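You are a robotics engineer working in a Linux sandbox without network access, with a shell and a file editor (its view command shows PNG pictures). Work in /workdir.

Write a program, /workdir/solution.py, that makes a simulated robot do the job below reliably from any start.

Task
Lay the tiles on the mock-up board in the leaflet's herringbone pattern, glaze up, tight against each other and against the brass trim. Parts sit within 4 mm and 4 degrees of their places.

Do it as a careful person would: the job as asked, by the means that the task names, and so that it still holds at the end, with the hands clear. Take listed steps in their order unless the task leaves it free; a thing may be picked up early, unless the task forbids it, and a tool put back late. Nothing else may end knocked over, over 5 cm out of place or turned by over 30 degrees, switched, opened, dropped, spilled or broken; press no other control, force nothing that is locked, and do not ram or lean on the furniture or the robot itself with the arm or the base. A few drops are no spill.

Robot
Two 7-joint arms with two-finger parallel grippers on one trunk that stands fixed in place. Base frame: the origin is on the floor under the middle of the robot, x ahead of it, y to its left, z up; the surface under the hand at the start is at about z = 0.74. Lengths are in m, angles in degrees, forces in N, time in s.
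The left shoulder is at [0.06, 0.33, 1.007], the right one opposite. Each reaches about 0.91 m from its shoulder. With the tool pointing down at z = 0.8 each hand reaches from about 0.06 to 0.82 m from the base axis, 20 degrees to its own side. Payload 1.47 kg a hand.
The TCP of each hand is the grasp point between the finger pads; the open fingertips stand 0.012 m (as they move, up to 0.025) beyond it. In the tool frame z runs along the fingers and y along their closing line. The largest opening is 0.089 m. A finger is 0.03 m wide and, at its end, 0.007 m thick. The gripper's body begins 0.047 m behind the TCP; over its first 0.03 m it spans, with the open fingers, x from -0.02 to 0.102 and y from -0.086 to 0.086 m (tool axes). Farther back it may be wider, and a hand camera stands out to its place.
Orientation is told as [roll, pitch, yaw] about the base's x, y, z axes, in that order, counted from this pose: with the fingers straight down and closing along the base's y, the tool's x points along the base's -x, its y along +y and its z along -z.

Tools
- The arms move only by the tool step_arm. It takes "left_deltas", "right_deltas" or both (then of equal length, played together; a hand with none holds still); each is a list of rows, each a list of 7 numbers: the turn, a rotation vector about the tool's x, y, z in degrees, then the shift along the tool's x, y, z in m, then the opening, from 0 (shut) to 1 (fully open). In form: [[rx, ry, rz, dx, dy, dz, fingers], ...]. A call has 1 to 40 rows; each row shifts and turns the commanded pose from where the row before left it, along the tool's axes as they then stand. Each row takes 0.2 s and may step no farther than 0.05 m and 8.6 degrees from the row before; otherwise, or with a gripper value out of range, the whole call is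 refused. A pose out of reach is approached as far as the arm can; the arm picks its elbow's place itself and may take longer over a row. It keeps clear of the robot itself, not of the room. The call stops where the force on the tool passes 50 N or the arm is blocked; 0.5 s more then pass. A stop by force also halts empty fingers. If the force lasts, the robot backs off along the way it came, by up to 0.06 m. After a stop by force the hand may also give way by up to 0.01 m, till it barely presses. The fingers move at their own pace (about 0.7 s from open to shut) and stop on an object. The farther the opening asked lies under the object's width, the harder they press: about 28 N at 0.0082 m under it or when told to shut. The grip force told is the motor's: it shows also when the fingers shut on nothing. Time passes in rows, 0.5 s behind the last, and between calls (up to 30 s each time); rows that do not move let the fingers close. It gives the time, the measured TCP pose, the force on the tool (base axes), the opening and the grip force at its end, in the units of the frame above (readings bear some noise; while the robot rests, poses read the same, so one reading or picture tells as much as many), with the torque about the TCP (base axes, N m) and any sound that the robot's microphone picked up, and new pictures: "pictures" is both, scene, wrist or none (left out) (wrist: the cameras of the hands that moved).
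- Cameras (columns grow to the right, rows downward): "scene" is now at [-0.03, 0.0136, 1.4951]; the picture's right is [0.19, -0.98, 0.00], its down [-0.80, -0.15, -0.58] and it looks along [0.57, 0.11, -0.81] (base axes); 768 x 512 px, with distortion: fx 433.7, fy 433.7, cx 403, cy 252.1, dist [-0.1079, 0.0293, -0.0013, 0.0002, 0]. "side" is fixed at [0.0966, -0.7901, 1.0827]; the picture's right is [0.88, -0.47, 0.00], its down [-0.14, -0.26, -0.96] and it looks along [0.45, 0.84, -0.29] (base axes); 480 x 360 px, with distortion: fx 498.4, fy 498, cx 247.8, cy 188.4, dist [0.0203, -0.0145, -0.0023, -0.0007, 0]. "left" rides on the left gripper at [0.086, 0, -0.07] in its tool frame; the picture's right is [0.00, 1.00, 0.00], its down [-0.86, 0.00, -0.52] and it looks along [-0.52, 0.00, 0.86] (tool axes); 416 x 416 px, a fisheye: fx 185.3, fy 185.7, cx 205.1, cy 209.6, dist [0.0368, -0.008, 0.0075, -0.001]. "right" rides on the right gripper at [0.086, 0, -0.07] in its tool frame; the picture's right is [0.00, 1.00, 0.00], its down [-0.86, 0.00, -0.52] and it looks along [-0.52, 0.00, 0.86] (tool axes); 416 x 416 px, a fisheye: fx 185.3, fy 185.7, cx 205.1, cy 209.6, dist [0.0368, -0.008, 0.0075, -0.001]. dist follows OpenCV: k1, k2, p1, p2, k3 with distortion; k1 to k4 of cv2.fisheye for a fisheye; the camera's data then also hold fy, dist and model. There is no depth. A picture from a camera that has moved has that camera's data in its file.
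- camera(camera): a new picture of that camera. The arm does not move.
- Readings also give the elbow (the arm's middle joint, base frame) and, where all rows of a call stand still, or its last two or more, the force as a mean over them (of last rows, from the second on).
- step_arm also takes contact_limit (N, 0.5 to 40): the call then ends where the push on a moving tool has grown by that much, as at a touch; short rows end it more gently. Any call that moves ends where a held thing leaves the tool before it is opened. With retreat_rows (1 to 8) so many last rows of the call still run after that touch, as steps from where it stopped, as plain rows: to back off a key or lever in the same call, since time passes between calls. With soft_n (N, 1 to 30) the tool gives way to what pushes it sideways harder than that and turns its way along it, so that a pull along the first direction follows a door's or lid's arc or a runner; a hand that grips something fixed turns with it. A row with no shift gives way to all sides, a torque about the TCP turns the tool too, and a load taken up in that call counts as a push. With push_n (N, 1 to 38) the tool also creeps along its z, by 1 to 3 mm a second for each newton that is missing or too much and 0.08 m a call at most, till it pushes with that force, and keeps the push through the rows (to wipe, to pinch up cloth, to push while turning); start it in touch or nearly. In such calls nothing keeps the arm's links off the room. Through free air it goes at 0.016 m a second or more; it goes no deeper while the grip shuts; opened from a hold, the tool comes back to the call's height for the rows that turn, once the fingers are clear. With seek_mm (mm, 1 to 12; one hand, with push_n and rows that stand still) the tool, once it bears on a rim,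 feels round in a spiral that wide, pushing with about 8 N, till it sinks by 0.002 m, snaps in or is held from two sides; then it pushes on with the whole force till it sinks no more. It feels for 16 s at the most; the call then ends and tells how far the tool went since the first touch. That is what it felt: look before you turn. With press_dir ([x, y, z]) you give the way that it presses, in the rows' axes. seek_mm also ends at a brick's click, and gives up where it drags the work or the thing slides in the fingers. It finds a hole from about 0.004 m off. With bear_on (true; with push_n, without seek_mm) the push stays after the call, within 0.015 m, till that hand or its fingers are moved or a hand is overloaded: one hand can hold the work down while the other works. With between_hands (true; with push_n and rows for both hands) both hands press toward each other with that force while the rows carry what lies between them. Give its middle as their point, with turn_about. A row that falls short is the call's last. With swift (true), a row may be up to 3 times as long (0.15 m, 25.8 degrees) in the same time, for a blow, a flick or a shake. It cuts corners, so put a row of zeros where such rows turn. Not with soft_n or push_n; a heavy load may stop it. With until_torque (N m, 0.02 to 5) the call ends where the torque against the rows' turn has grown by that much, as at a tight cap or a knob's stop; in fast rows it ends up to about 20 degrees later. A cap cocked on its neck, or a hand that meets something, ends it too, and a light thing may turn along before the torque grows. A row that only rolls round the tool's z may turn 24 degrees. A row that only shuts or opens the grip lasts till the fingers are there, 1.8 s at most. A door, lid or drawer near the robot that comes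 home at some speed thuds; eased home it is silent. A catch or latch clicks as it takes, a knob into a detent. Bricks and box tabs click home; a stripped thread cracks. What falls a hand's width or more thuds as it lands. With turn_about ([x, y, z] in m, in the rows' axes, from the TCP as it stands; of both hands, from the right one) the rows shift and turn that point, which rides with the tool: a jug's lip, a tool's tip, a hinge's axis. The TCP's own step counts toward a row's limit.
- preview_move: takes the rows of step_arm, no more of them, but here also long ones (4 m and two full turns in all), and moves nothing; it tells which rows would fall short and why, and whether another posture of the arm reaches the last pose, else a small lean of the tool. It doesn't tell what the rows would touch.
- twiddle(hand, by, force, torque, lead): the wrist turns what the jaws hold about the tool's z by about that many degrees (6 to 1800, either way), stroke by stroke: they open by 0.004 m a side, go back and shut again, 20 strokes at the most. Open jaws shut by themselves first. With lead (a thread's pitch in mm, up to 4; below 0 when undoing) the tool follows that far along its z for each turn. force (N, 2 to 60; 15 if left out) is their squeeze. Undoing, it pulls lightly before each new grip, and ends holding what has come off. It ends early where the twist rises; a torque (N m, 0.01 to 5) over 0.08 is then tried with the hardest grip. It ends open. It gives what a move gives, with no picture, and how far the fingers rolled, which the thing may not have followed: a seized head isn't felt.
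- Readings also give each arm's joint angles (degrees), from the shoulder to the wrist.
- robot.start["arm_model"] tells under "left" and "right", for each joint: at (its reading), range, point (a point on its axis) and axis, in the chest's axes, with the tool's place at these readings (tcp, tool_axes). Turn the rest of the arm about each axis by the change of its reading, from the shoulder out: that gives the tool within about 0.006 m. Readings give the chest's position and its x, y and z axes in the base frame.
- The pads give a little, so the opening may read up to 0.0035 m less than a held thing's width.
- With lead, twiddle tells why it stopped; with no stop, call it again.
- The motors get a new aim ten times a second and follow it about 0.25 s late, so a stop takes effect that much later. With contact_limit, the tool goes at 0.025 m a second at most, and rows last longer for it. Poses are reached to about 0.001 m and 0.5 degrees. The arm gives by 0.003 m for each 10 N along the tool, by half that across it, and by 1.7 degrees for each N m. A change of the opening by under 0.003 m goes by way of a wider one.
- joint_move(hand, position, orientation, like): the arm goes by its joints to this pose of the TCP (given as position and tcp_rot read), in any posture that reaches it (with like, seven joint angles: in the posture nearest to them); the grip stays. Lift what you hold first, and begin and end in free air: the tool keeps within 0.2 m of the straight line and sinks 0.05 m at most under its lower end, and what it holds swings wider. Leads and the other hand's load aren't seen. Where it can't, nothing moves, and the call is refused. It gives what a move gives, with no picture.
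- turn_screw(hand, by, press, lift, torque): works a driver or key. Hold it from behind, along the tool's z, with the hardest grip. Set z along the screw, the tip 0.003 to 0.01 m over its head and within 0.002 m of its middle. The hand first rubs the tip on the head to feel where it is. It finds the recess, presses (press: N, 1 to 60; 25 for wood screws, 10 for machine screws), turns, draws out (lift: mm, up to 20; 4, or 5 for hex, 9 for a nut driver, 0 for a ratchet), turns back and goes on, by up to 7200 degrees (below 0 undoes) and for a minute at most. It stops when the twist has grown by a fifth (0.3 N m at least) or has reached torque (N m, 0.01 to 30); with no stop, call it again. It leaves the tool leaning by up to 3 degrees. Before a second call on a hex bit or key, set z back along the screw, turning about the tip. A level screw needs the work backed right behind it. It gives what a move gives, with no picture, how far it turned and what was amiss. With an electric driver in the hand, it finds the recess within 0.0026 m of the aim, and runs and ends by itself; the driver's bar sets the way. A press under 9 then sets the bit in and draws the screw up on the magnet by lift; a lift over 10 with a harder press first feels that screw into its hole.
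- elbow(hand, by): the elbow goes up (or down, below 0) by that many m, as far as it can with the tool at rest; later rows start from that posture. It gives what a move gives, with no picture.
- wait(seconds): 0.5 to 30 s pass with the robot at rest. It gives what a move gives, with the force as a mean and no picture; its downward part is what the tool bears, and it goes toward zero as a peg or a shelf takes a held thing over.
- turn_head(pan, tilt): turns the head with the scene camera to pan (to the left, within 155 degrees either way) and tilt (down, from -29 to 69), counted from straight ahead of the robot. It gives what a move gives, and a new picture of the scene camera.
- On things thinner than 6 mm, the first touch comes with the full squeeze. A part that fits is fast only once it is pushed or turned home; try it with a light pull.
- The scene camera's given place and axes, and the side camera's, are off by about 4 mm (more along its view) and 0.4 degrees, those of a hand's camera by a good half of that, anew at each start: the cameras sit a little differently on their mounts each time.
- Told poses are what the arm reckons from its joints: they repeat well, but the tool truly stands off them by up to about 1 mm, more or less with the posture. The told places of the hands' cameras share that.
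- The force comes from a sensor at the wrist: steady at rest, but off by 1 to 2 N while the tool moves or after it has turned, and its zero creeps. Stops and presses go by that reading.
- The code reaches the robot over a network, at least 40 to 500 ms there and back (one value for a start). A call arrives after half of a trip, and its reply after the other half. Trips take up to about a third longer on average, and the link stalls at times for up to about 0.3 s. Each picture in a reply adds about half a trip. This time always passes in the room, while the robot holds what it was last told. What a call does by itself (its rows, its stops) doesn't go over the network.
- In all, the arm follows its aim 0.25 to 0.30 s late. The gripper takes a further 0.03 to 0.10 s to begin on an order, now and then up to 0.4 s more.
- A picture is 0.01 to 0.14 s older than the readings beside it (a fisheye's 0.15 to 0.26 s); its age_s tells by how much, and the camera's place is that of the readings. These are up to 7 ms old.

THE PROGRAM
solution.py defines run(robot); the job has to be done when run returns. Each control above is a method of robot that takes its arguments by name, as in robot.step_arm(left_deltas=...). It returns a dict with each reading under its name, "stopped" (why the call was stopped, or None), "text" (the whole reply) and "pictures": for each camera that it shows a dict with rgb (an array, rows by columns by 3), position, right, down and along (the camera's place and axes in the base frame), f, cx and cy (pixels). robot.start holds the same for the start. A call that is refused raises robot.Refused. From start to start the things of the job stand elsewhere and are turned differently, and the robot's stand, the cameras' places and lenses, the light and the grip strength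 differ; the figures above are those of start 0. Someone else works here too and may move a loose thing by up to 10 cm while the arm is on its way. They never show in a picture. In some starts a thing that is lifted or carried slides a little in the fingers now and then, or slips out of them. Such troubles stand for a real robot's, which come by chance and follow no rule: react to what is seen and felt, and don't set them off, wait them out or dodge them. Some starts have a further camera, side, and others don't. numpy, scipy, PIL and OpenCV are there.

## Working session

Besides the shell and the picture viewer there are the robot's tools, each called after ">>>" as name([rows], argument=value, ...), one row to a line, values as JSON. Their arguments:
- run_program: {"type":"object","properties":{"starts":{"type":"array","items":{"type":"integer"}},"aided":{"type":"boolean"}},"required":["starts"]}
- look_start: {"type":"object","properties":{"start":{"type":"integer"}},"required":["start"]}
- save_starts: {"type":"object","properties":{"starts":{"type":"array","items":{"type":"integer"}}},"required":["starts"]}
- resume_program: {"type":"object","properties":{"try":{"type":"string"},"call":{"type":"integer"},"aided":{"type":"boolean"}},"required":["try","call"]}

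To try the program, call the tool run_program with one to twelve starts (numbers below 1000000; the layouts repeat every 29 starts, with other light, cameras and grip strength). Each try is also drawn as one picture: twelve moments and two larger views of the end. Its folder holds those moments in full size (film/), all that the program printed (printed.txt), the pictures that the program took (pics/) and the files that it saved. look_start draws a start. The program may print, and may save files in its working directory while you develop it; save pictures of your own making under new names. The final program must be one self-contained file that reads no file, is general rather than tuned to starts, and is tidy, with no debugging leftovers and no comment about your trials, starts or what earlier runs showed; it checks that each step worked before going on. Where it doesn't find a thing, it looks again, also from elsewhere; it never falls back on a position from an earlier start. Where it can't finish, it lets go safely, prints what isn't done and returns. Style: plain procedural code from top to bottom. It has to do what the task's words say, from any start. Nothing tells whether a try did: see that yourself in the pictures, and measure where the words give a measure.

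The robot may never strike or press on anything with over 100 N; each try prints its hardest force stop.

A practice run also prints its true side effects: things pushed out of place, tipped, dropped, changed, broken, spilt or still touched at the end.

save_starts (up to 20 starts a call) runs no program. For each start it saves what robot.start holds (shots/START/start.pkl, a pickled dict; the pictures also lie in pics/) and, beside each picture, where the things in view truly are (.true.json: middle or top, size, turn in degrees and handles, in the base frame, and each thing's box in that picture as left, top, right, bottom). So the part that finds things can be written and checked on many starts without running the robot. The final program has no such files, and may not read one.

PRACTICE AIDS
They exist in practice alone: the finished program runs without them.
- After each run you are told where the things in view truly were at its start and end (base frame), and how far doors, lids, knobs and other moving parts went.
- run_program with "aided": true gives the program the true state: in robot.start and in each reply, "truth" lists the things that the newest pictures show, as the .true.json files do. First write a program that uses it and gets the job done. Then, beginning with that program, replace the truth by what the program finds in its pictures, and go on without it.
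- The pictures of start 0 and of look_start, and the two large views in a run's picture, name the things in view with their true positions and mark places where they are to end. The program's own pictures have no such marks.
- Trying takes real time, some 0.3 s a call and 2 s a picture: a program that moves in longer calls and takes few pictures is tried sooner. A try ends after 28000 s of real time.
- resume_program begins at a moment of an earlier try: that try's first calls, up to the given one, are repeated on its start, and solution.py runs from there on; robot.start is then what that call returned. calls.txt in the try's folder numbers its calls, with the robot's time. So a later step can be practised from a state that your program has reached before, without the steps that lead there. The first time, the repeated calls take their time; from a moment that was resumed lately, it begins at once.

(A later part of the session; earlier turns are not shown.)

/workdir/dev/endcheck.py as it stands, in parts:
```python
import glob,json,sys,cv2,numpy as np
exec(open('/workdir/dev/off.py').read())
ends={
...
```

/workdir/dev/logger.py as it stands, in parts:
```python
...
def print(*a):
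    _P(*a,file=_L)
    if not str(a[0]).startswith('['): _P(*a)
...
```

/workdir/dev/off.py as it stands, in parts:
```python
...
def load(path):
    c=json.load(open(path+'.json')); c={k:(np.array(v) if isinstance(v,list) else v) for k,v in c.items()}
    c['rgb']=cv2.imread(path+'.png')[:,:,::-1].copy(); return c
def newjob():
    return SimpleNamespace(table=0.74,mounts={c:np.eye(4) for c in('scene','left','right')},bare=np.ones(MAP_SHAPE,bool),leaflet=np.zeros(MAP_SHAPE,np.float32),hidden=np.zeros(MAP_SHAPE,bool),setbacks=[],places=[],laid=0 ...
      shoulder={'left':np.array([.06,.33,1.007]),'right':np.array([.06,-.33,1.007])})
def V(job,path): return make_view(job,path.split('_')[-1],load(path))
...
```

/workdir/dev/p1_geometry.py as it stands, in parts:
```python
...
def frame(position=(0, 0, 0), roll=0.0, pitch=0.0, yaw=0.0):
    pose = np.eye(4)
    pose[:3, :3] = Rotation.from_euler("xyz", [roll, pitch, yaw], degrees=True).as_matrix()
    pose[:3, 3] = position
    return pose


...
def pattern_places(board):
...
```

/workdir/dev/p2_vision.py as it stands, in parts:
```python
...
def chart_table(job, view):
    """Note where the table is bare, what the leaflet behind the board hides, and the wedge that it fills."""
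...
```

View /workdir/pics/ends019.png

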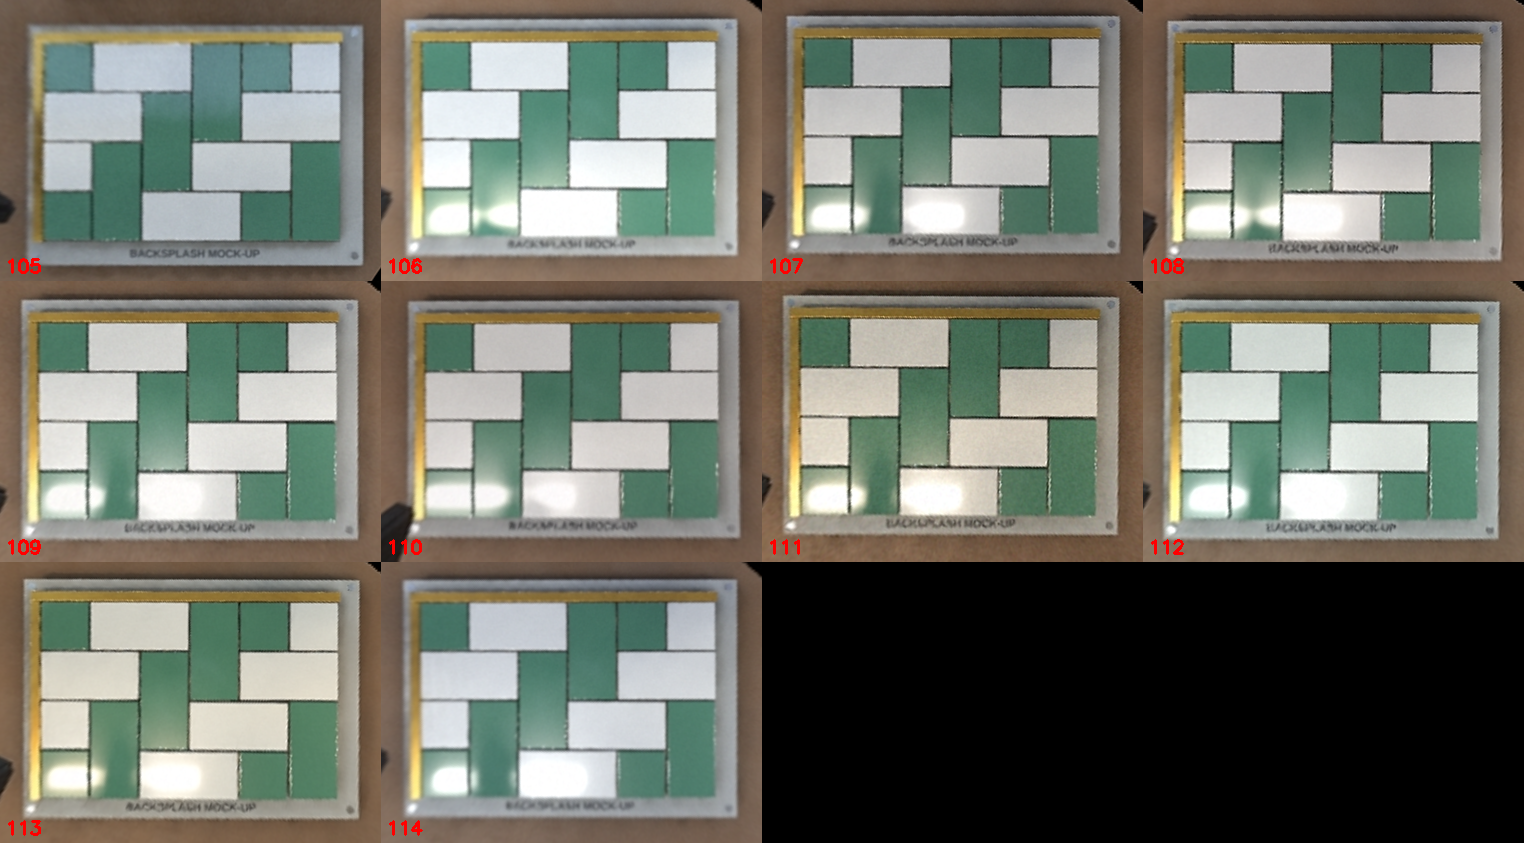

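>>> run_program(starts=[115,116,117,118,119,120,121,122,123])

```text
start 115: the program ran to its end; ended at 1054 s after 380 calls; force stops 0; side effects: none; picture: runs/020_start115/film.png
truly, at the start (base frame, m): green half tile middle [0.592, -0.362, 0.745], turned 92.0 degrees; white backsplash tile middle [0.659, 0.367, 0.745], turned -90.0 degrees; white backsplash tile middle [0.866, -0.149, 0.745], turned -79.0 degrees; white half tile middle [0.441, -0.145, 0.745], turned -40.0 degrees; green half tile middle [0.752, 0.311, 0.745], turned 142.0 degrees; green backsplash tile middle [0.411, 0.493, 0.745], turned 129.0 degrees; green backsplash tile middle [0.725, -0.151, 0.745], turned -92.0 degrees; green backsplash tile middle [0.394, 0.275, 0.745], turned -33.0 degrees; green half tile middle [0.469, 0.385, 0.745], turned -15.0 degrees; white half tile middle [0.76, -0.249, 0.745], turned -104.0 degrees; white backsplash tile middle [0.61, -0.151, 0.745], turned -102.0 degrees; white backsplash tile middle [0.828, 0.471, 0.745], turned 105.0 degrees; white backsplash tile middle [0.57, 0.368, 0.745], turned -90.0 degrees; green half tile middle [0.345, -0.202, 0.745], turned -107.0 degrees; green backsplash tile middle [0.715, 0.514, 0.745], turned -114.0 degrees
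truly, at the end (base frame, m): green half tile middle [0.685, 0.027, 0.763], turned 90.0 degrees; white backsplash tile middle [0.685, 0.151, 0.763], turned -90.0 degrees; white backsplash tile middle [0.586, 0.052, 0.763], turned -90.0 degrees; white half tile middle [0.586, 0.226, 0.763], turned 0.0 degrees; green half tile middle [0.685, 0.226, 0.763], turned -180.0 degrees; green backsplash tile middle [0.66, 0.076, 0.763], turned -180.0 degrees; green backsplash tile middle [0.611, 0.126, 0.763], turned 180.0 degrees; green backsplash tile middle [0.561, 0.176, 0.763], turned 0.0 degrees; green half tile middle [0.536, 0.226, 0.763], turned 0.0 degrees; white half tile middle [0.685, -0.023, 0.763], turned -90.0 degrees; white backsplash tile middle [0.636, 0.002, 0.763], turned -90.0 degrees; white backsplash tile middle [0.536, 0.101, 0.763], turned 90.0 degrees; white backsplash tile middle [0.636, 0.201, 0.763], turned -90.0 degrees; green half tile middle [0.536, 0.027, 0.763], turned -90.0 degrees; green backsplash tile middle [0.561, -0.023, 0.763], turned 180.0 degrees
All 15 tiles are laid and checked.

start 116: the program ran to its end; ended at 1097 s after 385 calls; force stops 0; side effects: none; picture: runs/020_start116/film.png
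truly, at the start (base frame, m): green half tile middle [0.707, -0.225, 0.745], turned 16.0 degrees; white backsplash tile middle [0.668, 0.411, 0.745], turned -90.0 degrees; white backsplash tile middle [0.738, -0.105, 0.745], turned -78.0 degrees; white half tile middle [0.361, -0.058, 0.745], turned -110.0 degrees; green half tile middle [0.823, 0.387, 0.745], turned -97.0 degrees; green backsplash tile middle [0.397, 0.528, 0.745], turned -94.0 degrees; green backsplash tile middle [0.648, -0.105, 0.745], turned 101.0 degrees; green backsplash tile middle [0.391, 0.21, 0.745], turned 149.0 degrees; green half tile middle [0.541, 0.518, 0.745], turned -89.0 degrees; white half tile middle [0.425, -0.181, 0.745], turned -45.0 degrees; white backsplash tile middle [0.553, -0.143, 0.745], turned -78.0 degrees; white backsplash tile middle [0.755, 0.545, 0.745], turned -84.0 degrees; white backsplash tile middle [0.53, 0.401, 0.745], turned -54.0 degrees; green half tile middle [0.467, -0.36, 0.745], turned -87.0 degrees; green backsplash tile middle [0.656, 0.596, 0.745], turned -69.0 degrees
truly, at the end (base frame, m): green half tile middle [0.685, 0.077, 0.763], turned 0.0 degrees; white backsplash tile middle [0.685, 0.201, 0.763], turned -90.0 degrees; white backsplash tile middle [0.585, 0.102, 0.763], turned -90.0 degrees; white half tile middle [0.586, 0.276, 0.763], turned -90.0 degrees; green half tile middle [0.536, 0.276, 0.763], turned -180.0 degrees; green backsplash tile middle [0.56, 0.027, 0.763], turned 180.0 degrees; green backsplash tile middle [0.66, 0.126, 0.763], turned 0.0 degrees; green backsplash tile middle [0.561, 0.226, 0.763], turned 180.0 degrees; green half tile middle [0.685, 0.276, 0.763], turned -90.0 degrees; white half tile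 middle [0.685, 0.026, 0.763], turned 0.0 degrees; white backsplash tile middle [0.636, 0.052, 0.763], turned -90.0 degrees; white backsplash tile middle [0.535, 0.151, 0.763], turned -90.0 degrees; white backsplash tile middle [0.636, 0.251, 0.763], turned -90.0 degrees; green half tile middle [0.536, 0.077, 0.763], turned 0.0 degrees; green backsplash tile middle [0.611, 0.176, 0.763], turned 0.0 degrees
Setback: the green half tile slipped out of the fingers
Setback: the green half tile slipped out of the fingers
Setback: the white tile slipped out of the fingers
All 15 tiles are laid and checked.

start 117: the program ran to its end; ended at 1090 s after 389 calls; force stops 0; side effects: none; picture: runs/020_start117/film.png
truly, at the start (base frame, m): green half tile middle [0.724, -0.478, 0.745], turned 157.0 degrees; white backsplash tile middle [0.672, 0.315, 0.745], turned -79.0 degrees; white backsplash tile middle [0.799, -0.333, 0.745], turned 112.0 degrees; white half tile middle [0.44, -0.165, 0.745], turned -40.0 degrees; green half tile middle [0.854, 0.282, 0.745], turned -23.0 degrees; green backsplash tile middle [0.374, 0.418, 0.745], turned 155.0 degrees; green backsplash tile middle [0.66, -0.244, 0.745], turned -67.0 degrees; green backsplash tile middle [0.398, 0.195, 0.745], turned 107.0 degrees; green half tile middle [0.615, 0.581, 0.745], turned 140.0 degrees; white half tile middle [0.574, -0.471, 0.745], turned -50.0 degrees; white backsplash tile middle [0.561, -0.329, 0.745], turned 73.0 degrees; white backsplash tile middle [0.784, 0.516, 0.745], turned -133.0 degrees; white backsplash tile middle [0.54, 0.341, 0.745], turned -103.0 degrees; green half tile middle [0.333, -0.305, 0.745], turned -44.0 degrees; green backsplash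 tile middle [0.679, 0.451, 0.745], turned -88.0 degrees
truly, at the end (base frame, m): green half tile middle [0.536, 0.176, 0.763], turned 180.0 degrees; white backsplash tile middle [0.685, 0.101, 0.763], turned -90.0 degrees; white backsplash tile middle [0.536, 0.051, 0.763], turned 90.0 degrees; white half tile middle [0.586, 0.176, 0.763], turned 0.0 degrees; green half tile middle [0.685, -0.023, 0.763], turned -90.0 degrees; green backsplash tile middle [0.56, -0.073, 0.763], turned 0.0 degrees; green backsplash tile middle [0.611, 0.076, 0.763], turned 0.0 degrees; green backsplash tile middle [0.561, 0.126, 0.763], turned 180.0 degrees; green half tile middle [0.685, 0.176, 0.763], turned 90.0 degrees; white half tile middle [0.685, -0.073, 0.763], turned 0.0 degrees; white backsplash tile middle [0.636, -0.049, 0.763], turned 90.0 degrees; white backsplash tile middle [0.586, 0.002, 0.763], turned 90.0 degrees; white backsplash tile middle [0.636, 0.151, 0.763], turned -90.0 degrees; green half tile middle [0.536, -0.023, 0.763], turned 0.0 degrees; green backsplash tile middle [0.66, 0.026, 0.763], turned -180.0 degrees
Setback: the green tile is not where it was
Setback: the green half tile is not where it was
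Setback: the green half tile is not where it was
Setback: the green half tile is not where it was
Setback: the green half tile is not where it was
All 15 tiles are laid and checked.

start 118: the program ran to its end; ended at 1008 s after 357 calls; force stops 0; side effects: none; picture: runs/020_start118/film.png
truly, at the start (base frame, m): green half tile middle [0.74, -0.317, 0.745], turned -160.0 degrees; white backsplash tile middle [0.714, 0.327, 0.745], turned -88.0 degrees; white backsplash tile middle [0.857, -0.206, 0.745], turned -144.0 degrees; white half tile middle [0.466, -0.092, 0.745], turned -46.0 degrees; green half tile middle [0.82, 0.398, 0.745], turned -157.0 degrees; green backsplash tile middle [0.46, 0.454, 0.745], turned 87.0 degrees; green backsplash tile middle [0.717, -0.215, 0.745], turned -84.0 degrees; green backsplash tile middle [0.467, 0.304, 0.745], turned -73.0 degrees; green half tile middle [0.556, 0.489, 0.745], turned 1.0 degrees; white half tile middle [0.647, -0.349, 0.745], turned 5.0 degrees; white backsplash tile middle [0.583, -0.207, 0.745], turned -70.0 degrees; white backsplash tile middle [0.908, 0.489, 0.745], turned 173.0 degrees; white backsplash tile middle [0.587, 0.377, 0.745], turned 117.0 degrees; green half tile middle [0.516, -0.323, 0.745], turned 68.0 degrees; green backsplash tile middle [0.712, 0.457, 0.745], turned -114.0 degrees
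truly, at the end (base frame, m): green half tile middle [0.735, -0.023, 0.763], turned -180.0 degrees; white backsplash tile middle [0.735, 0.101, 0.763], turned -90.0 degrees; white backsplash tile middle [0.635, 0.002, 0.763], turned -90.0 degrees; white half tile middle [0.636, 0.176, 0.763], turned 0.0 degrees; green half tile middle [0.585, -0.023, 0.763], turned 180.0 degrees; green backsplash tile middle [0.71, 0.026, 0.763], turned -180.0 degrees; green backsplash tile middle [0.661, 0.076, 0.763], turned 180.0 degrees; green backsplash tile middle [0.611, 0.126, 0.763], turned 0.0 degrees; green half tile middle [0.735, 0.176, 0.763], turned 0.0 degrees; white half tile middle [0.735, -0.073, 0.763], turned 0.0 degrees; white backsplash tile middle [0.686, -0.048, 0.763], turned -90.0 degrees; white backsplash tile middle [0.585, 0.051, 0.763], turned 90.0 degrees; white backsplash tile middle [0.686, 0.151, 0.763], turned 90.0 degrees; green half tile middle [0.586, 0.176, 0.763], turned 90.0 degrees; green backsplash tile middle [0.61, -0.073, 0.763], turned 180.0 degrees
All 15 tiles are laid and checked.

start 119: the program ran to its end; ended at 951 s after 341 calls; force stops 0; side effects: none; picture: runs/020_start119/film.png
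truly, at the start (base frame, m): green half tile middle [0.669, -0.216, 0.745], turned -112.0 degrees; white backsplash tile middle [0.722, 0.41, 0.745], turned 77.0 degrees; white backsplash tile middle [0.817, -0.084, 0.745], turned -144.0 degrees; white half tile middle [0.431, -0.116, 0.745], turned -123.0 degrees; green half tile middle [0.809, 0.393, 0.745], turned 6.0 degrees; green backsplash tile middle [0.414, 0.579, 0.745], turned 120.0 degrees; green backsplash tile middle [0.71, -0.112, 0.745], turned -89.0 degrees; green backsplash tile middle [0.461, 0.313, 0.745], turned -54.0 degrees; green half tile middle [0.592, 0.541, 0.745], turned -97.0 degrees; white half tile middle [0.553, -0.356, 0.745], turned -120.0 degrees; white backsplash tile middle [0.563, -0.089, 0.745], turned -13.0 degrees; white backsplash tile middle [0.843, 0.555, 0.745], turned 126.0 degrees; white backsplash tile middle [0.592, 0.437, 0.745], turned -120.0 degrees; green half tile middle [0.519, -0.193, 0.745], turned 158.0 degrees; green backsplash tile middle [0.717, 0.572, 0.745], turned -114.0 degrees
truly, at the end (base frame, m): green half tile middle [0.586, 0.077, 0.763], turned -90.0 degrees; white backsplash tile middle [0.735, 0.201, 0.763], turned 90.0 degrees; white backsplash tile middle [0.635, 0.102, 0.763], turned -90.0 degrees; white half tile middle [0.636, 0.276, 0.763], turned -90.0 degrees; green half tile middle [0.735, 0.077, 0.763], turned 0.0 degrees; green backsplash tile middle [0.661, 0.176, 0.763], turned 180.0 degrees; green backsplash tile middle [0.71, 0.126, 0.763], turned -180.0 degrees; green backsplash tile middle [0.611, 0.226, 0.763], turned 0.0 degrees; green half tile middle [0.735, 0.276, 0.763], turned -90.0 degrees; white half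 tile middle [0.735, 0.027, 0.763], turned -180.0 degrees; white backsplash tile middle [0.686, 0.052, 0.763], turned 90.0 degrees; white backsplash tile middle [0.586, 0.151, 0.763], turned 90.0 degrees; white backsplash tile middle [0.686, 0.251, 0.763], turned -90.0 degrees; green half tile middle [0.586, 0.276, 0.763], turned 180.0 degrees; green backsplash tile middle [0.61, 0.027, 0.763], turned 180.0 degrees
All 15 tiles are laid and checked.

start 120: the program ran to its end; ended at 1026 s after 358 calls; force stops 0; side effects: none; picture: runs/020_start120/film.png
truly, at the start (base frame, m): green half tile middle [0.816, -0.323, 0.745], turned -10.0 degrees; white backsplash tile middle [0.66, 0.359, 0.745], turned 102.0 degrees; white backsplash tile middle [0.74, -0.172, 0.745], turned 83.0 degrees; white half tile middle [0.405, -0.039, 0.745], turned -106.0 degrees; green half tile middle [0.817, 0.359, 0.745], turned 117.0 degrees; green backsplash tile middle [0.414, 0.503, 0.745], turned -116.0 degrees; green backsplash tile middle [0.663, -0.162, 0.745], turned -83.0 degrees; green backsplash tile middle [0.395, 0.349, 0.745], turned -120.0 degrees; green half tile middle [0.533, 0.462, 0.745], turned -141.0 degrees; white half tile middle [0.625, -0.29, 0.745], turned -126.0 degrees; white backsplash tile middle [0.582, -0.146, 0.745], turned -85.0 degrees; white backsplash tile middle [0.888, 0.513, 0.745], turned -81.0 degrees; white backsplash tile middle [0.571, 0.352, 0.745], turned -80.0 degrees; green half tile middle [0.418, -0.204, 0.745], turned 134.0 degrees; green backsplash tile middle [0.663, 0.584, 0.745], turned -88.0 degrees
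truly, at the end (base frame, m): green half tile middle [0.685, 0.027, 0.763], turned 0.0 degrees; white backsplash tile middle [0.685, 0.151, 0.763], turned 90.0 degrees; white backsplash tile middle [0.585, 0.052, 0.763], turned 90.0 degrees; white half tile middle [0.586, 0.226, 0.763], turned -90.0 degrees; green half tile middle [0.536, 0.027, 0.763], turned 90.0 degrees; green backsplash tile middle [0.561, -0.023, 0.763], turned -180.0 degrees; green backsplash tile middle [0.561, 0.176, 0.763], turned 0.0 degrees; green backsplash tile middle [0.611, 0.126, 0.763], turned 0.0 degrees; green half tile middle [0.685, 0.226, 0.763], turned -180.0 degrees; white half tile middle [0.685, -0.023, 0.763], turned -90.0 degrees; white backsplash tile middle [0.636, 0.002, 0.763], turned -90.0 degrees; white backsplash tile middle [0.536, 0.101, 0.763], turned -90.0 degrees; white backsplash tile middle [0.636, 0.201, 0.763], turned -90.0 degrees; green half tile middle [0.536, 0.226, 0.763], turned 180.0 degrees; green backsplash tile middle [0.66, 0.076, 0.763], turned 0.0 degrees
Setback: the fingers did not close on the white half tile
All 15 tiles are laid and checked.

start 121: the program ran to its end; ended at 985 s after 362 calls; force stops 0; side effects: none; picture: runs/020_start121/film.png
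truly, at the start (base frame, m): green half tile middle [0.681, -0.416, 0.745], turned 120.0 degrees; white backsplash tile middle [0.829, 0.168, 0.745], turned -59.0 degrees; white backsplash tile middle [0.86, -0.198, 0.745], turned -87.0 degrees; white half tile middle [0.47, -0.317, 0.745], turned 94.0 degrees; green half tile middle [0.711, 0.268, 0.745], turned -79.0 degrees; green backsplash tile middle [0.511, 0.415, 0.745], turned 32.0 degrees; green backsplash tile middle [0.764, -0.247, 0.745], turned -80.0 degrees; green backsplash tile middle [0.319, 0.183, 0.745], turned -116.0 degrees; green half tile middle [0.613, 0.379, 0.745], turned 79.0 degrees; white half tile middle [0.597, -0.41, 0.745], turned 162.0 degrees; white backsplash tile middle [0.637, -0.291, 0.745], turned -78.0 degrees; white backsplash tile middle [0.889, 0.355, 0.745], turned -20.0 degrees; white backsplash tile middle [0.479, 0.267, 0.745], turned -78.0 degrees; green half tile middle [0.456, -0.413, 0.745], turned 37.0 degrees; green backsplash tile middle [0.763, 0.407, 0.745], turned -108.0 degrees
truly, at the end (base frame, m): green half tile middle [0.735, -0.073, 0.763], turned -180.0 degrees; white backsplash tile middle [0.635, -0.048, 0.763], turned -90.0 degrees; white backsplash tile middle [0.586, 0.001, 0.763], turned -90.0 degrees; white half tile middle [0.636, 0.126, 0.763], turned 90.0 degrees; green half tile middle [0.735, 0.126, 0.763], turned -90.0 degrees; green backsplash tile middle [0.661, 0.026, 0.763], turned 0.0 degrees; green backsplash tile middle [0.71, -0.024, 0.763], turned -180.0 degrees; green backsplash tile middle [0.611, 0.076, 0.763], turned 0.0 degrees; green half tile middle [0.586, 0.126, 0.763], turned 90.0 degrees; white half tile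 middle [0.735, -0.123, 0.763], turned -180.0 degrees; white backsplash tile middle [0.686, -0.099, 0.763], turned -90.0 degrees; white backsplash tile middle [0.686, 0.101, 0.763], turned -90.0 degrees; white backsplash tile middle [0.735, 0.051, 0.763], turned -90.0 degrees; green half tile middle [0.586, -0.073, 0.763], turned 90.0 degrees; green backsplash tile middle [0.611, -0.123, 0.763], turned 180.0 degrees
Setback: the fingers did not close on the white tile
Setback: a finger met something beside the white tile
All 15 tiles are laid and checked.

start 122: the program ran to its end; ended at 1042 s after 379 calls; force stops 0; side effects: none; picture: runs/020_start122/film.png
truly, at the start (base frame, m): green half tile middle [0.771, -0.018, 0.745], turned -179.0 degrees; white backsplash tile middle [0.669, 0.521, 0.745], turned 177.0 degrees; white backsplash tile middle [0.776, 0.075, 0.745], turned -177.0 degrees; white half tile middle [0.359, 0.106, 0.745], turned -135.0 degrees; green half tile middle [0.847, 0.65, 0.745], turned 69.0 degrees; green backsplash tile middle [0.456, 0.675, 0.745], turned -175.0 degrees; green backsplash tile middle [0.661, 0.045, 0.745], turned -107.0 degrees; green backsplash tile middle [0.397, 0.456, 0.745], turned -89.0 degrees; green half tile middle [0.493, 0.778, 0.745], turned 126.0 degrees; white half tile middle [0.524, -0.184, 0.745], turned -82.0 degrees; white backsplash tile middle [0.579, 0.034, 0.745], turned -87.0 degrees; white backsplash tile middle [0.745, 0.695, 0.745], turned -91.0 degrees; white backsplash tile middle [0.535, 0.552, 0.745], turned -99.0 degrees; green half tile middle [0.443, 0.088, 0.745], turned -85.0 degrees; green backsplash tile middle [0.637, 0.636, 0.745], turned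 135.0 degrees
truly, at the end (base frame, m): green half tile middle [0.685, 0.227, 0.763], turned -90.0 degrees; white backsplash tile middle [0.585, 0.252, 0.763], turned 90.0 degrees; white backsplash tile middle [0.636, 0.202, 0.763], turned -90.0 degrees; white half tile middle [0.586, 0.426, 0.763], turned -90.0 degrees; green half tile middle [0.536, 0.227, 0.763], turned 180.0 degrees; green backsplash tile middle [0.561, 0.177, 0.763], turned -180.0 degrees; green backsplash tile middle [0.611, 0.326, 0.763], turned 0.0 degrees; green backsplash tile middle [0.561, 0.376, 0.763], turned 0.0 degrees; green half tile middle [0.536, 0.426, 0.763], turned 90.0 degrees; white half tile middle [0.685, 0.177, 0.763], turned -90.0 degrees; white backsplash tile middle [0.636, 0.401, 0.763], turned -90.0 degrees; white backsplash tile middle [0.536, 0.301, 0.763], turned -90.0 degrees; white backsplash tile middle [0.685, 0.351, 0.763], turned -90.0 degrees; green half tile middle [0.685, 0.426, 0.763], turned -90.0 degrees; green backsplash tile middle [0.66, 0.276, 0.763], turned -180.0 degrees
Setback: the white tile slipped out of the fingers
Setback: the green tile slipped out of the fingers
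Setback: the white tile slipped out of the fingers
All 15 tiles are laid and checked.

start 123: the program ran to its end; ended at 900 s after 343 calls; force stops 0; side effects: none; picture: runs/020_start123/film.png
truly, at the start (base frame, m): green half tile middle [0.684, -0.355, 0.745], turned 122.0 degrees; white backsplash tile middle [0.679, 0.3, 0.745], turned -102.0 degrees; white backsplash tile middle [0.746, -0.229, 0.745], turned -102.0 degrees; white half tile middle [0.417, -0.166, 0.745], turned 156.0 degrees; green half tile middle [0.793, 0.271, 0.745], turned 164.0 degrees; green backsplash tile middle [0.566, 0.587, 0.745], turned 134.0 degrees; green backsplash tile middle [0.649, -0.22, 0.745], turned -84.0 degrees; green backsplash tile middle [0.434, 0.295, 0.745], turned -22.0 degrees; green half tile middle [0.529, 0.425, 0.745], turned 29.0 degrees; white half tile middle [0.554, -0.39, 0.745], turned -165.0 degrees; white backsplash tile middle [0.56, -0.207, 0.745], turned -93.0 degrees; white backsplash tile middle [0.846, 0.405, 0.745], turned 58.0 degrees; white backsplash tile middle [0.59, 0.3, 0.745], turned -78.0 degrees; green half tile middle [0.408, -0.325, 0.745], turned 133.0 degrees; green backsplash tile middle [0.676, 0.465, 0.745], turned 68.0 degrees
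truly, at the end (base frame, m): green half tile middle [0.685, -0.023, 0.763], turned -180.0 degrees; white backsplash tile middle [0.636, 0.151, 0.763], turned -90.0 degrees; white backsplash tile middle [0.585, 0.002, 0.763], turned -90.0 degrees; white half tile middle [0.586, 0.176, 0.763], turned 180.0 degrees; green half tile middle [0.536, -0.023, 0.763], turned 90.0 degrees; green backsplash tile middle [0.66, 0.026, 0.763], turned -180.0 degrees; green backsplash tile middle [0.611, 0.076, 0.763], turned 180.0 degrees; green backsplash tile middle [0.561, 0.126, 0.763], turned 0.0 degrees; green half tile middle [0.685, 0.176, 0.763], turned 0.0 degrees; white half tile middle [0.685, -0.073, 0.763], turned -180.0 degrees; white backsplash tile middle [0.636, -0.048, 0.763], turned -90.0 degrees; white backsplash tile middle [0.535, 0.051, 0.763], turned 90.0 degrees; white backsplash tile middle [0.685, 0.101, 0.763], turned -90.0 degrees; green half tile middle [0.536, 0.176, 0.763], turned 180.0 degrees; green backsplash tile middle [0.561, -0.074, 0.763], turned 0.0 degrees
All 15 tiles are laid and checked.
```

View /workdir/runs/020_start117/film.png

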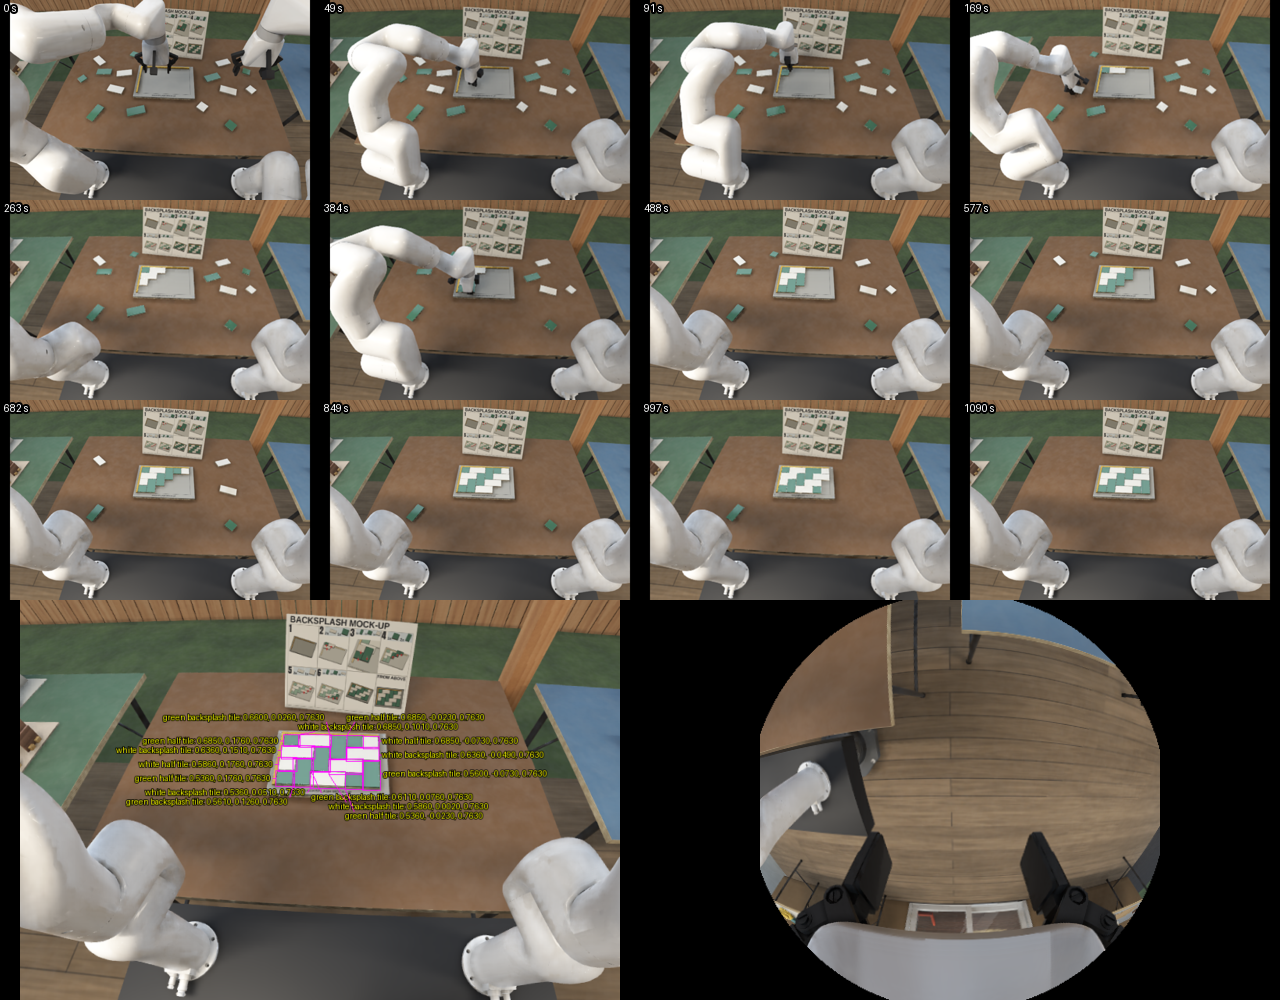

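```bash
cd /workdir; python3 - <<'E'
import glob,json
fs=sorted(glob.glob('runs/020_start117/pics/*.json'),key=lambda f:int(f.split('/')[-1].split('_')[0]))
line=''
for f in fs:
    c=json.load(open(f)); n=f.split('/')[-1][:-5]
    if 'scene' in n: print(line); line=n+': '
    else: line+=' %s(%.2f,%.2f)'%(n[:5],*c['position'][:2])
print(line)
E
```

```text
 000_l(0.37,0.07)
000_scene:  000_s(0.07,1.38) 000_r(0.29,-0.27)
004_scene:  005_r(0.54,0.11) 007_r(0.65,0.08) 008_r(0.63,-0.04) 013_l(0.54,-0.02) 015_l(0.66,0.02) 016_l(0.62,0.13)
025_scene:  026_l(0.68,0.52) 032_l(0.66,0.07) 036_l(0.66,0.07) 050_l(0.65,0.26)
054_scene:  055_l(0.69,0.23) 060_l(0.66,-0.01) 064_l(0.66,-0.01) 076_l(0.77,0.04)
080_scene:  081_l(0.52,0.26) 086_l(0.61,0.04) 089_l(0.61,0.04) 101_l(0.60,0.24)
104_scene:  105_l(0.38,-0.23) 110_l(0.56,0.07) 114_l(0.56,0.07) 124_l(0.67,0.14)
128_scene:  129_r(0.76,-0.40) 130_r(0.76,-0.40) 134_r(0.51,0.24) 136_r(0.51,0.24) 139_r(0.51,0.24) 144_l(0.45,0.09) 145_l(0.58,0.13) 146_l(0.51,0.25) 147_l(0.51,0.25) 158_l(0.62,0.14)
161_scene:  162_l(0.42,0.11) 166_l(0.62,0.10) 170_l(0.62,0.10) 180_l(0.50,0.21)
183_scene:  184_r(0.63,-0.17) 185_r(0.62,-0.17) 186_r(0.73,-0.24) 187_r(0.64,-0.34) 191_r(0.68,0.05) 195_r(0.68,0.05) 196_r(0.61,-0.04) 197_r(0.64,0.09) 198_r(0.64,0.09) 199_r(0.51,0.10)
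204_scene:  205_l(0.64,0.02) 216_l(0.55,0.16)
219_scene:  220_l(0.54,-0.01) 221_l(0.67,0.02) 222_l(0.62,0.14) 223_l(0.68,0.54) 227_l(0.72,0.00) 232_l(0.72,0.01) 242_l(0.74,-0.01)
245_scene:  246_r(0.40,-0.23) 247_r(0.34,-0.22) 248_r(0.44,-0.30) 249_r(0.35,-0.39)
252_scene:  253_l(0.88,0.27) 257_l(0.66,-0.07) 260_l(0.66,-0.07) 270_l(0.65,0.06)
273_scene:  274_r(0.64,-0.42) 278_r(0.66,-0.01) 281_r(0.66,-0.01) 291_r(0.77,-0.11)
294_scene:  295_r(0.58,-0.25) 299_r(0.61,0.02) 302_r(0.61,0.02) 312_r(0.60,0.04)
315_scene:  316_l(0.82,0.55) 320_l(0.56,-0.07) 321_l(0.56,-0.07) 325_l(0.56,-0.07) 335_l(0.67,-0.06)
339_scene:  340_r(0.81,-0.36) 345_r(0.52,-0.02) 348_r(0.51,-0.02) 358_r(0.50,0.14)
361_scene:  362_r(0.40,-0.23) 366_r(0.51,0.06) 369_r(0.51,0.06) 370_r(0.44,0.01) 371_r(0.57,-0.01) 372_r(0.53,-0.13)
375_scene:  376_r(0.57,-0.01) 377_r(0.44,0.01) 378_r(0.57,-0.01) 379_r(0.53,-0.14)
382_scene:  383_r(0.57,-0.01) 384_r(0.44,0.01) 385_r(0.57,-0.01) 386_r(0.53,-0.14)
389_scene:  390_l(0.57,-0.09) 394_l(0.56,-0.12) 395_l(0.56,-0.12) 404_l(0.50,-0.11)
408_scene:  409_l(0.54,-0.01) 410_l(0.67,0.02) 411_l(0.62,0.14) 412_l(0.30,0.46) 416_l(0.62,-0.10) 419_l(0.62,-0.10) 429_l(0.65,-0.11)
433_scene:  434_l(0.54,-0.01) 435_l(0.67,0.02) 436_l(0.62,0.14)
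```

```bash
cd /workdir && cat > dev/t50.py <<'E'
exec(open('/workdir/dev/off.py').read())
R='/workdir/runs/020_start117/pics/'
job=newjob(); job.board=frame([0.61,0.05,0.758]); job.places=pattern_places(job.board)
v=V(job,R+'361_scene'); chart_table(job,v)
ims=[]
for n in (184,185,195,196,246,247,248,249,369,370,371,372):
    v=V(job,R+f'{n}_right'); im=v.lens['rgb'][:,:,::-1].copy(); cv2.putText(im,str(n),(5,20),0,.6,(0,0,255),2); ims.append(im); print(n,v.table_tone)
cv2.imwrite('/workdir/pics/z.png',np.vstack([np.hstack(ims[i:i+4]) for i in (0,4,8)]))
E
python3 dev/t50.py
```

```text
184 [3.7329 0.2663 0.2668]
185 [3.7593 0.2684 0.269 ]
195 [3.8108 0.2501 0.2463]
196 [3.6905 0.2654 0.265 ]
246 [3.6611 0.2655 0.2629]
247 [3.704  0.2738 0.2772]
248 [3.744  0.2648 0.2651]
249 [3.6409 0.2734 0.2759]
369 [3.6557 0.2595 0.2579]
370 [3.678  0.2688 0.2722]
371 [3.664  0.2638 0.2634]
372 [3.7107 0.2662 0.2668]
```

View /workdir/pics/z.png

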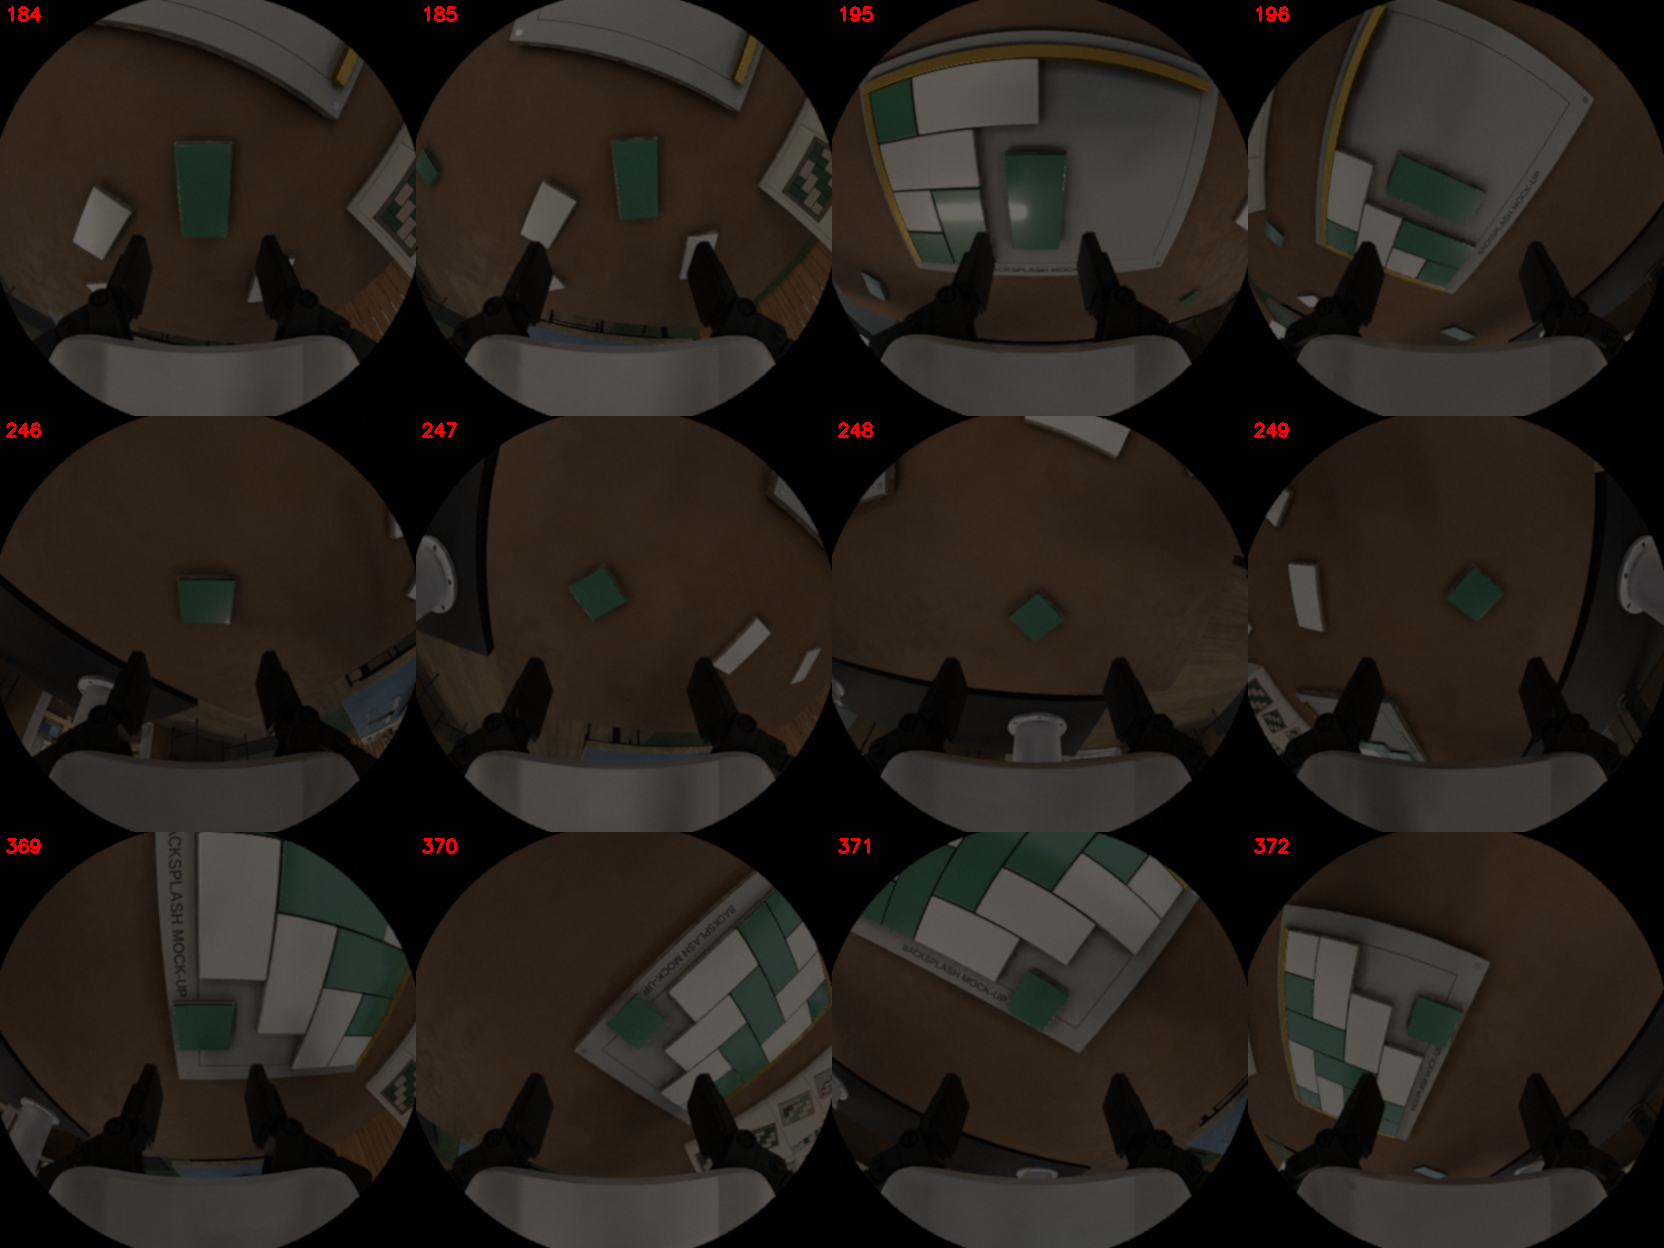

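```bash
cd /workdir && cat > dev/t51.py <<'E'
exec(open('/workdir/dev/off.py').read())
job=newjob()
out={c:[] for c in('scene','left','right')}
for d in sorted(glob.glob('/workdir/shots/*/pics'))+sorted(glob.glob('/workdir/runs/0[012]*/pics')):
    for c in out:
        f=sorted(glob.glob(d+f'/000_{c}.png'))
        if not f: continue
        try: v=V(job,f[0][:-4])
        except Exception as e: print(d,e); continue
        rgb=np.float32(v.lens['rgb']); noise=np.median(abs(rgb-v.image)[60:250,120:300])
        out[c].append((round(float(v.table_tone[0]),2),d.split('/')[-2].split('start')[-1],round(float(noise),2)))
for c in out:
    a=sorted(set(out[c])); print(c,len(a),a[:8],'median',a[len(a)//2],a[-5:])
E
python3 dev/t51.py
```

```text
scene 75 [(4.35, '75', 0.53), (4.43, '105', 0.6), (4.44, '73', 0.45), (4.45, '29', 0.97), (4.45, '71', 1.0), (4.46, '18', 0.73), (4.47, '12', 0.49), (4.47, '32', 0.81)] median (4.57, '25', 0.57) [(4.73, '119', 0.47), (4.73, '9', 0.73), (4.74, '4', 0.46), (4.79, '109', 0.6), (4.86, '81', 0.66)]
left 74 [(4.56, '13', 0.79), (4.56, '8', 0.94), (4.57, '22', 0.65), (4.62, '3', 0.37), (4.63, '18', 0.38), (4.65, '110', 0.5), (4.66, '120', 1.01), (4.66, '35', 0.37)] median (4.76, '70', 0.64) [(4.91, '71', 0.79), (4.93, '119', 0.48), (4.93, '73', 0.39), (4.96, '9', 0.4), (4.99, '106', 0.48)]
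right 74 [(3.75, '117', 0.33), (4.4, '33', 0.58), (4.43, '107', 0.3), (4.44, '8', 0.37), (4.51, '105', 0.92), (4.51, '121', 0.55), (4.54, '25', 0.34), (4.56, '106', 0.35)] median (4.69, '29', 0.44) [(4.85, '37', 0.65), (4.87, '21', 0.88), (4.88, '80', 0.41), (4.95, '9', 0.56), (5.11, '123', 0.42)]
```

>>> save_starts(starts=[200,201,202,203,204,205,206,207,208,209,210,211,212,213,214,215,216,217,218,219])

```text
shots/200: start.pkl, pics/000_scene.true.json, pics/000_right.true.json, pics/000_left.true.json, pics/000_side.true.json
shots/201: start.pkl, pics/000_scene.true.json, pics/000_right.true.json, pics/000_left.true.json, pics/000_side.true.json
shots/202: start.pkl, pics/000_scene.true.json, pics/000_right.true.json, pics/000_left.true.json, pics/000_side.true.json
shots/203: start.pkl, pics/000_scene.true.json, pics/000_right.true.json, pics/000_left.true.json, pics/000_side.true.json
shots/204: start.pkl, pics/000_scene.true.json, pics/000_right.true.json, pics/000_left.true.json, pics/000_side.true.json
shots/205: start.pkl, pics/000_scene.true.json, pics/000_right.true.json, pics/000_left.true.json, pics/000_side.true.json
shots/206: start.pkl, pics/000_scene.true.json, pics/000_right.true.json, pics/000_left.true.json, pics/000_side.true.json
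shots/207: start.pkl, pics/000_scene.true.json, pics/000_right.true.json, pics/000_left.true.json, pics/000_side.true.json
shots/208: start.pkl, pics/000_scene.true.json, pics/000_right.true.json, pics/000_left.true.json, pics/000_side.true.json
shots/209: start.pkl, pics/000_scene.true.json, pics/000_right.true.json, pics/000_left.true.json, pics/000_side.true.json
shots/210: start.pkl, pics/000_scene.true.json, pics/000_right.true.json, pics/000_left.true.json, pics/000_side.true.json
shots/211: start.pkl, pics/000_scene.true.json, pics/000_right.true.json, pics/000_left.true.json, pics/000_side.true.json
shots/212: start.pkl, pics/000_scene.true.json, pics/000_right.true.json, pics/000_left.true.json, pics/000_side.true.json
shots/213: start.pkl, pics/000_scene.true.json, pics/000_right.true.json, pics/000_left.true.json, pics/000_side.true.json
shots/214: start.pkl, pics/000_scene.true.json, pics/000_right.true.json, pics/000_left.true.json, pics/000_side.true.json
shots/215: start.pkl, pics/000_scene.true.json, pics/000_right.true.json, pics/000_left.true.json, pics/000_side.true.json
shots/216: start.pkl, pics/000_scene.true.json, pics/000_right.true.json, pics/000_left.true.json, pics/000_side.true.json
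shots/217: start.pkl, pics/000_scene.true.json, pics/000_right.true.json, pics/000_left.true.json, pics/000_side.true.json
shots/218: start.pkl, pics/000_scene.true.json, pics/000_right.true.json, pics/000_left.true.json, pics/000_side.true.json
shots/219: start.pkl, pics/000_scene.true.json, pics/000_right.true.json, pics/000_left.true.json, pics/000_side.true.json
```

```bash
cd /workdir; ls shots | wc -l; ls shots/200 shots/200/pics; df -h . | tail -1; nproc
```

```text
60
shots/200:
pics
start.pkl

shots/200/pics:
000_left.json
000_left.png
000_left.true.json
000_right.json
000_right.png
000_right.true.json
000_scene.json
000_scene.png
000_scene.true.json
000_side.json
000_side.png
000_side.true.json
/dev/vda        252G  4.3G   77G   6% /
2
```

>>> save_starts(starts=[220,221,222,223,224,225,226,227,228,229,230,231,232,233,234,235,236,237,238,239])

```text
shots/220: start.pkl, pics/000_scene.true.json, pics/000_right.true.json, pics/000_left.true.json, pics/000_side.true.json
shots/221: start.pkl, pics/000_scene.true.json, pics/000_right.true.json, pics/000_left.true.json, pics/000_side.true.json
shots/222: start.pkl, pics/000_scene.true.json, pics/000_right.true.json, pics/000_left.true.json, pics/000_side.true.json
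shots/223: start.pkl, pics/000_scene.true.json, pics/000_right.true.json, pics/000_left.true.json, pics/000_side.true.json
shots/224: start.pkl, pics/000_scene.true.json, pics/000_right.true.json, pics/000_left.true.json, pics/000_side.true.json
shots/225: start.pkl, pics/000_scene.true.json, pics/000_right.true.json, pics/000_left.true.json, pics/000_side.true.json
shots/226: start.pkl, pics/000_scene.true.json, pics/000_right.true.json, pics/000_left.true.json, pics/000_side.true.json
shots/227: start.pkl, pics/000_scene.true.json, pics/000_right.true.json, pics/000_left.true.json, pics/000_side.true.json
shots/228: start.pkl, pics/000_scene.true.json, pics/000_right.true.json, pics/000_left.true.json, pics/000_side.true.json
shots/229: start.pkl, pics/000_scene.true.json, pics/000_right.true.json, pics/000_left.true.json, pics/000_side.true.json
shots/230: start.pkl, pics/000_scene.true.json, pics/000_right.true.json, pics/000_left.true.json, pics/000_side.true.json
shots/231: start.pkl, pics/000_scene.true.json, pics/000_right.true.json, pics/000_left.true.json, pics/000_side.true.json
shots/232: start.pkl, pics/000_scene.true.json, pics/000_right.true.json, pics/000_left.true.json, pics/000_side.true.json
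shots/233: start.pkl, pics/000_scene.true.json, pics/000_right.true.json, pics/000_left.true.json, pics/000_side.true.json
shots/234: start.pkl, pics/000_scene.true.json, pics/000_right.true.json, pics/000_left.true.json, pics/000_side.true.json
shots/235: start.pkl, pics/000_scene.true.json, pics/000_right.true.json, pics/000_left.true.json, pics/000_side.true.json
shots/236: start.pkl, pics/000_scene.true.json, pics/000_right.true.json, pics/000_left.true.json, pics/000_side.true.json
shots/237: start.pkl, pics/000_scene.true.json, pics/000_right.true.json, pics/000_left.true.json, pics/000_side.true.json
shots/238: start.pkl, pics/000_scene.true.json, pics/000_right.true.json, pics/000_left.true.json, pics/000_side.true.json
shots/239: start.pkl, pics/000_scene.true.json, pics/000_right.true.json, pics/000_left.true.json, pics/000_side.true.json
```

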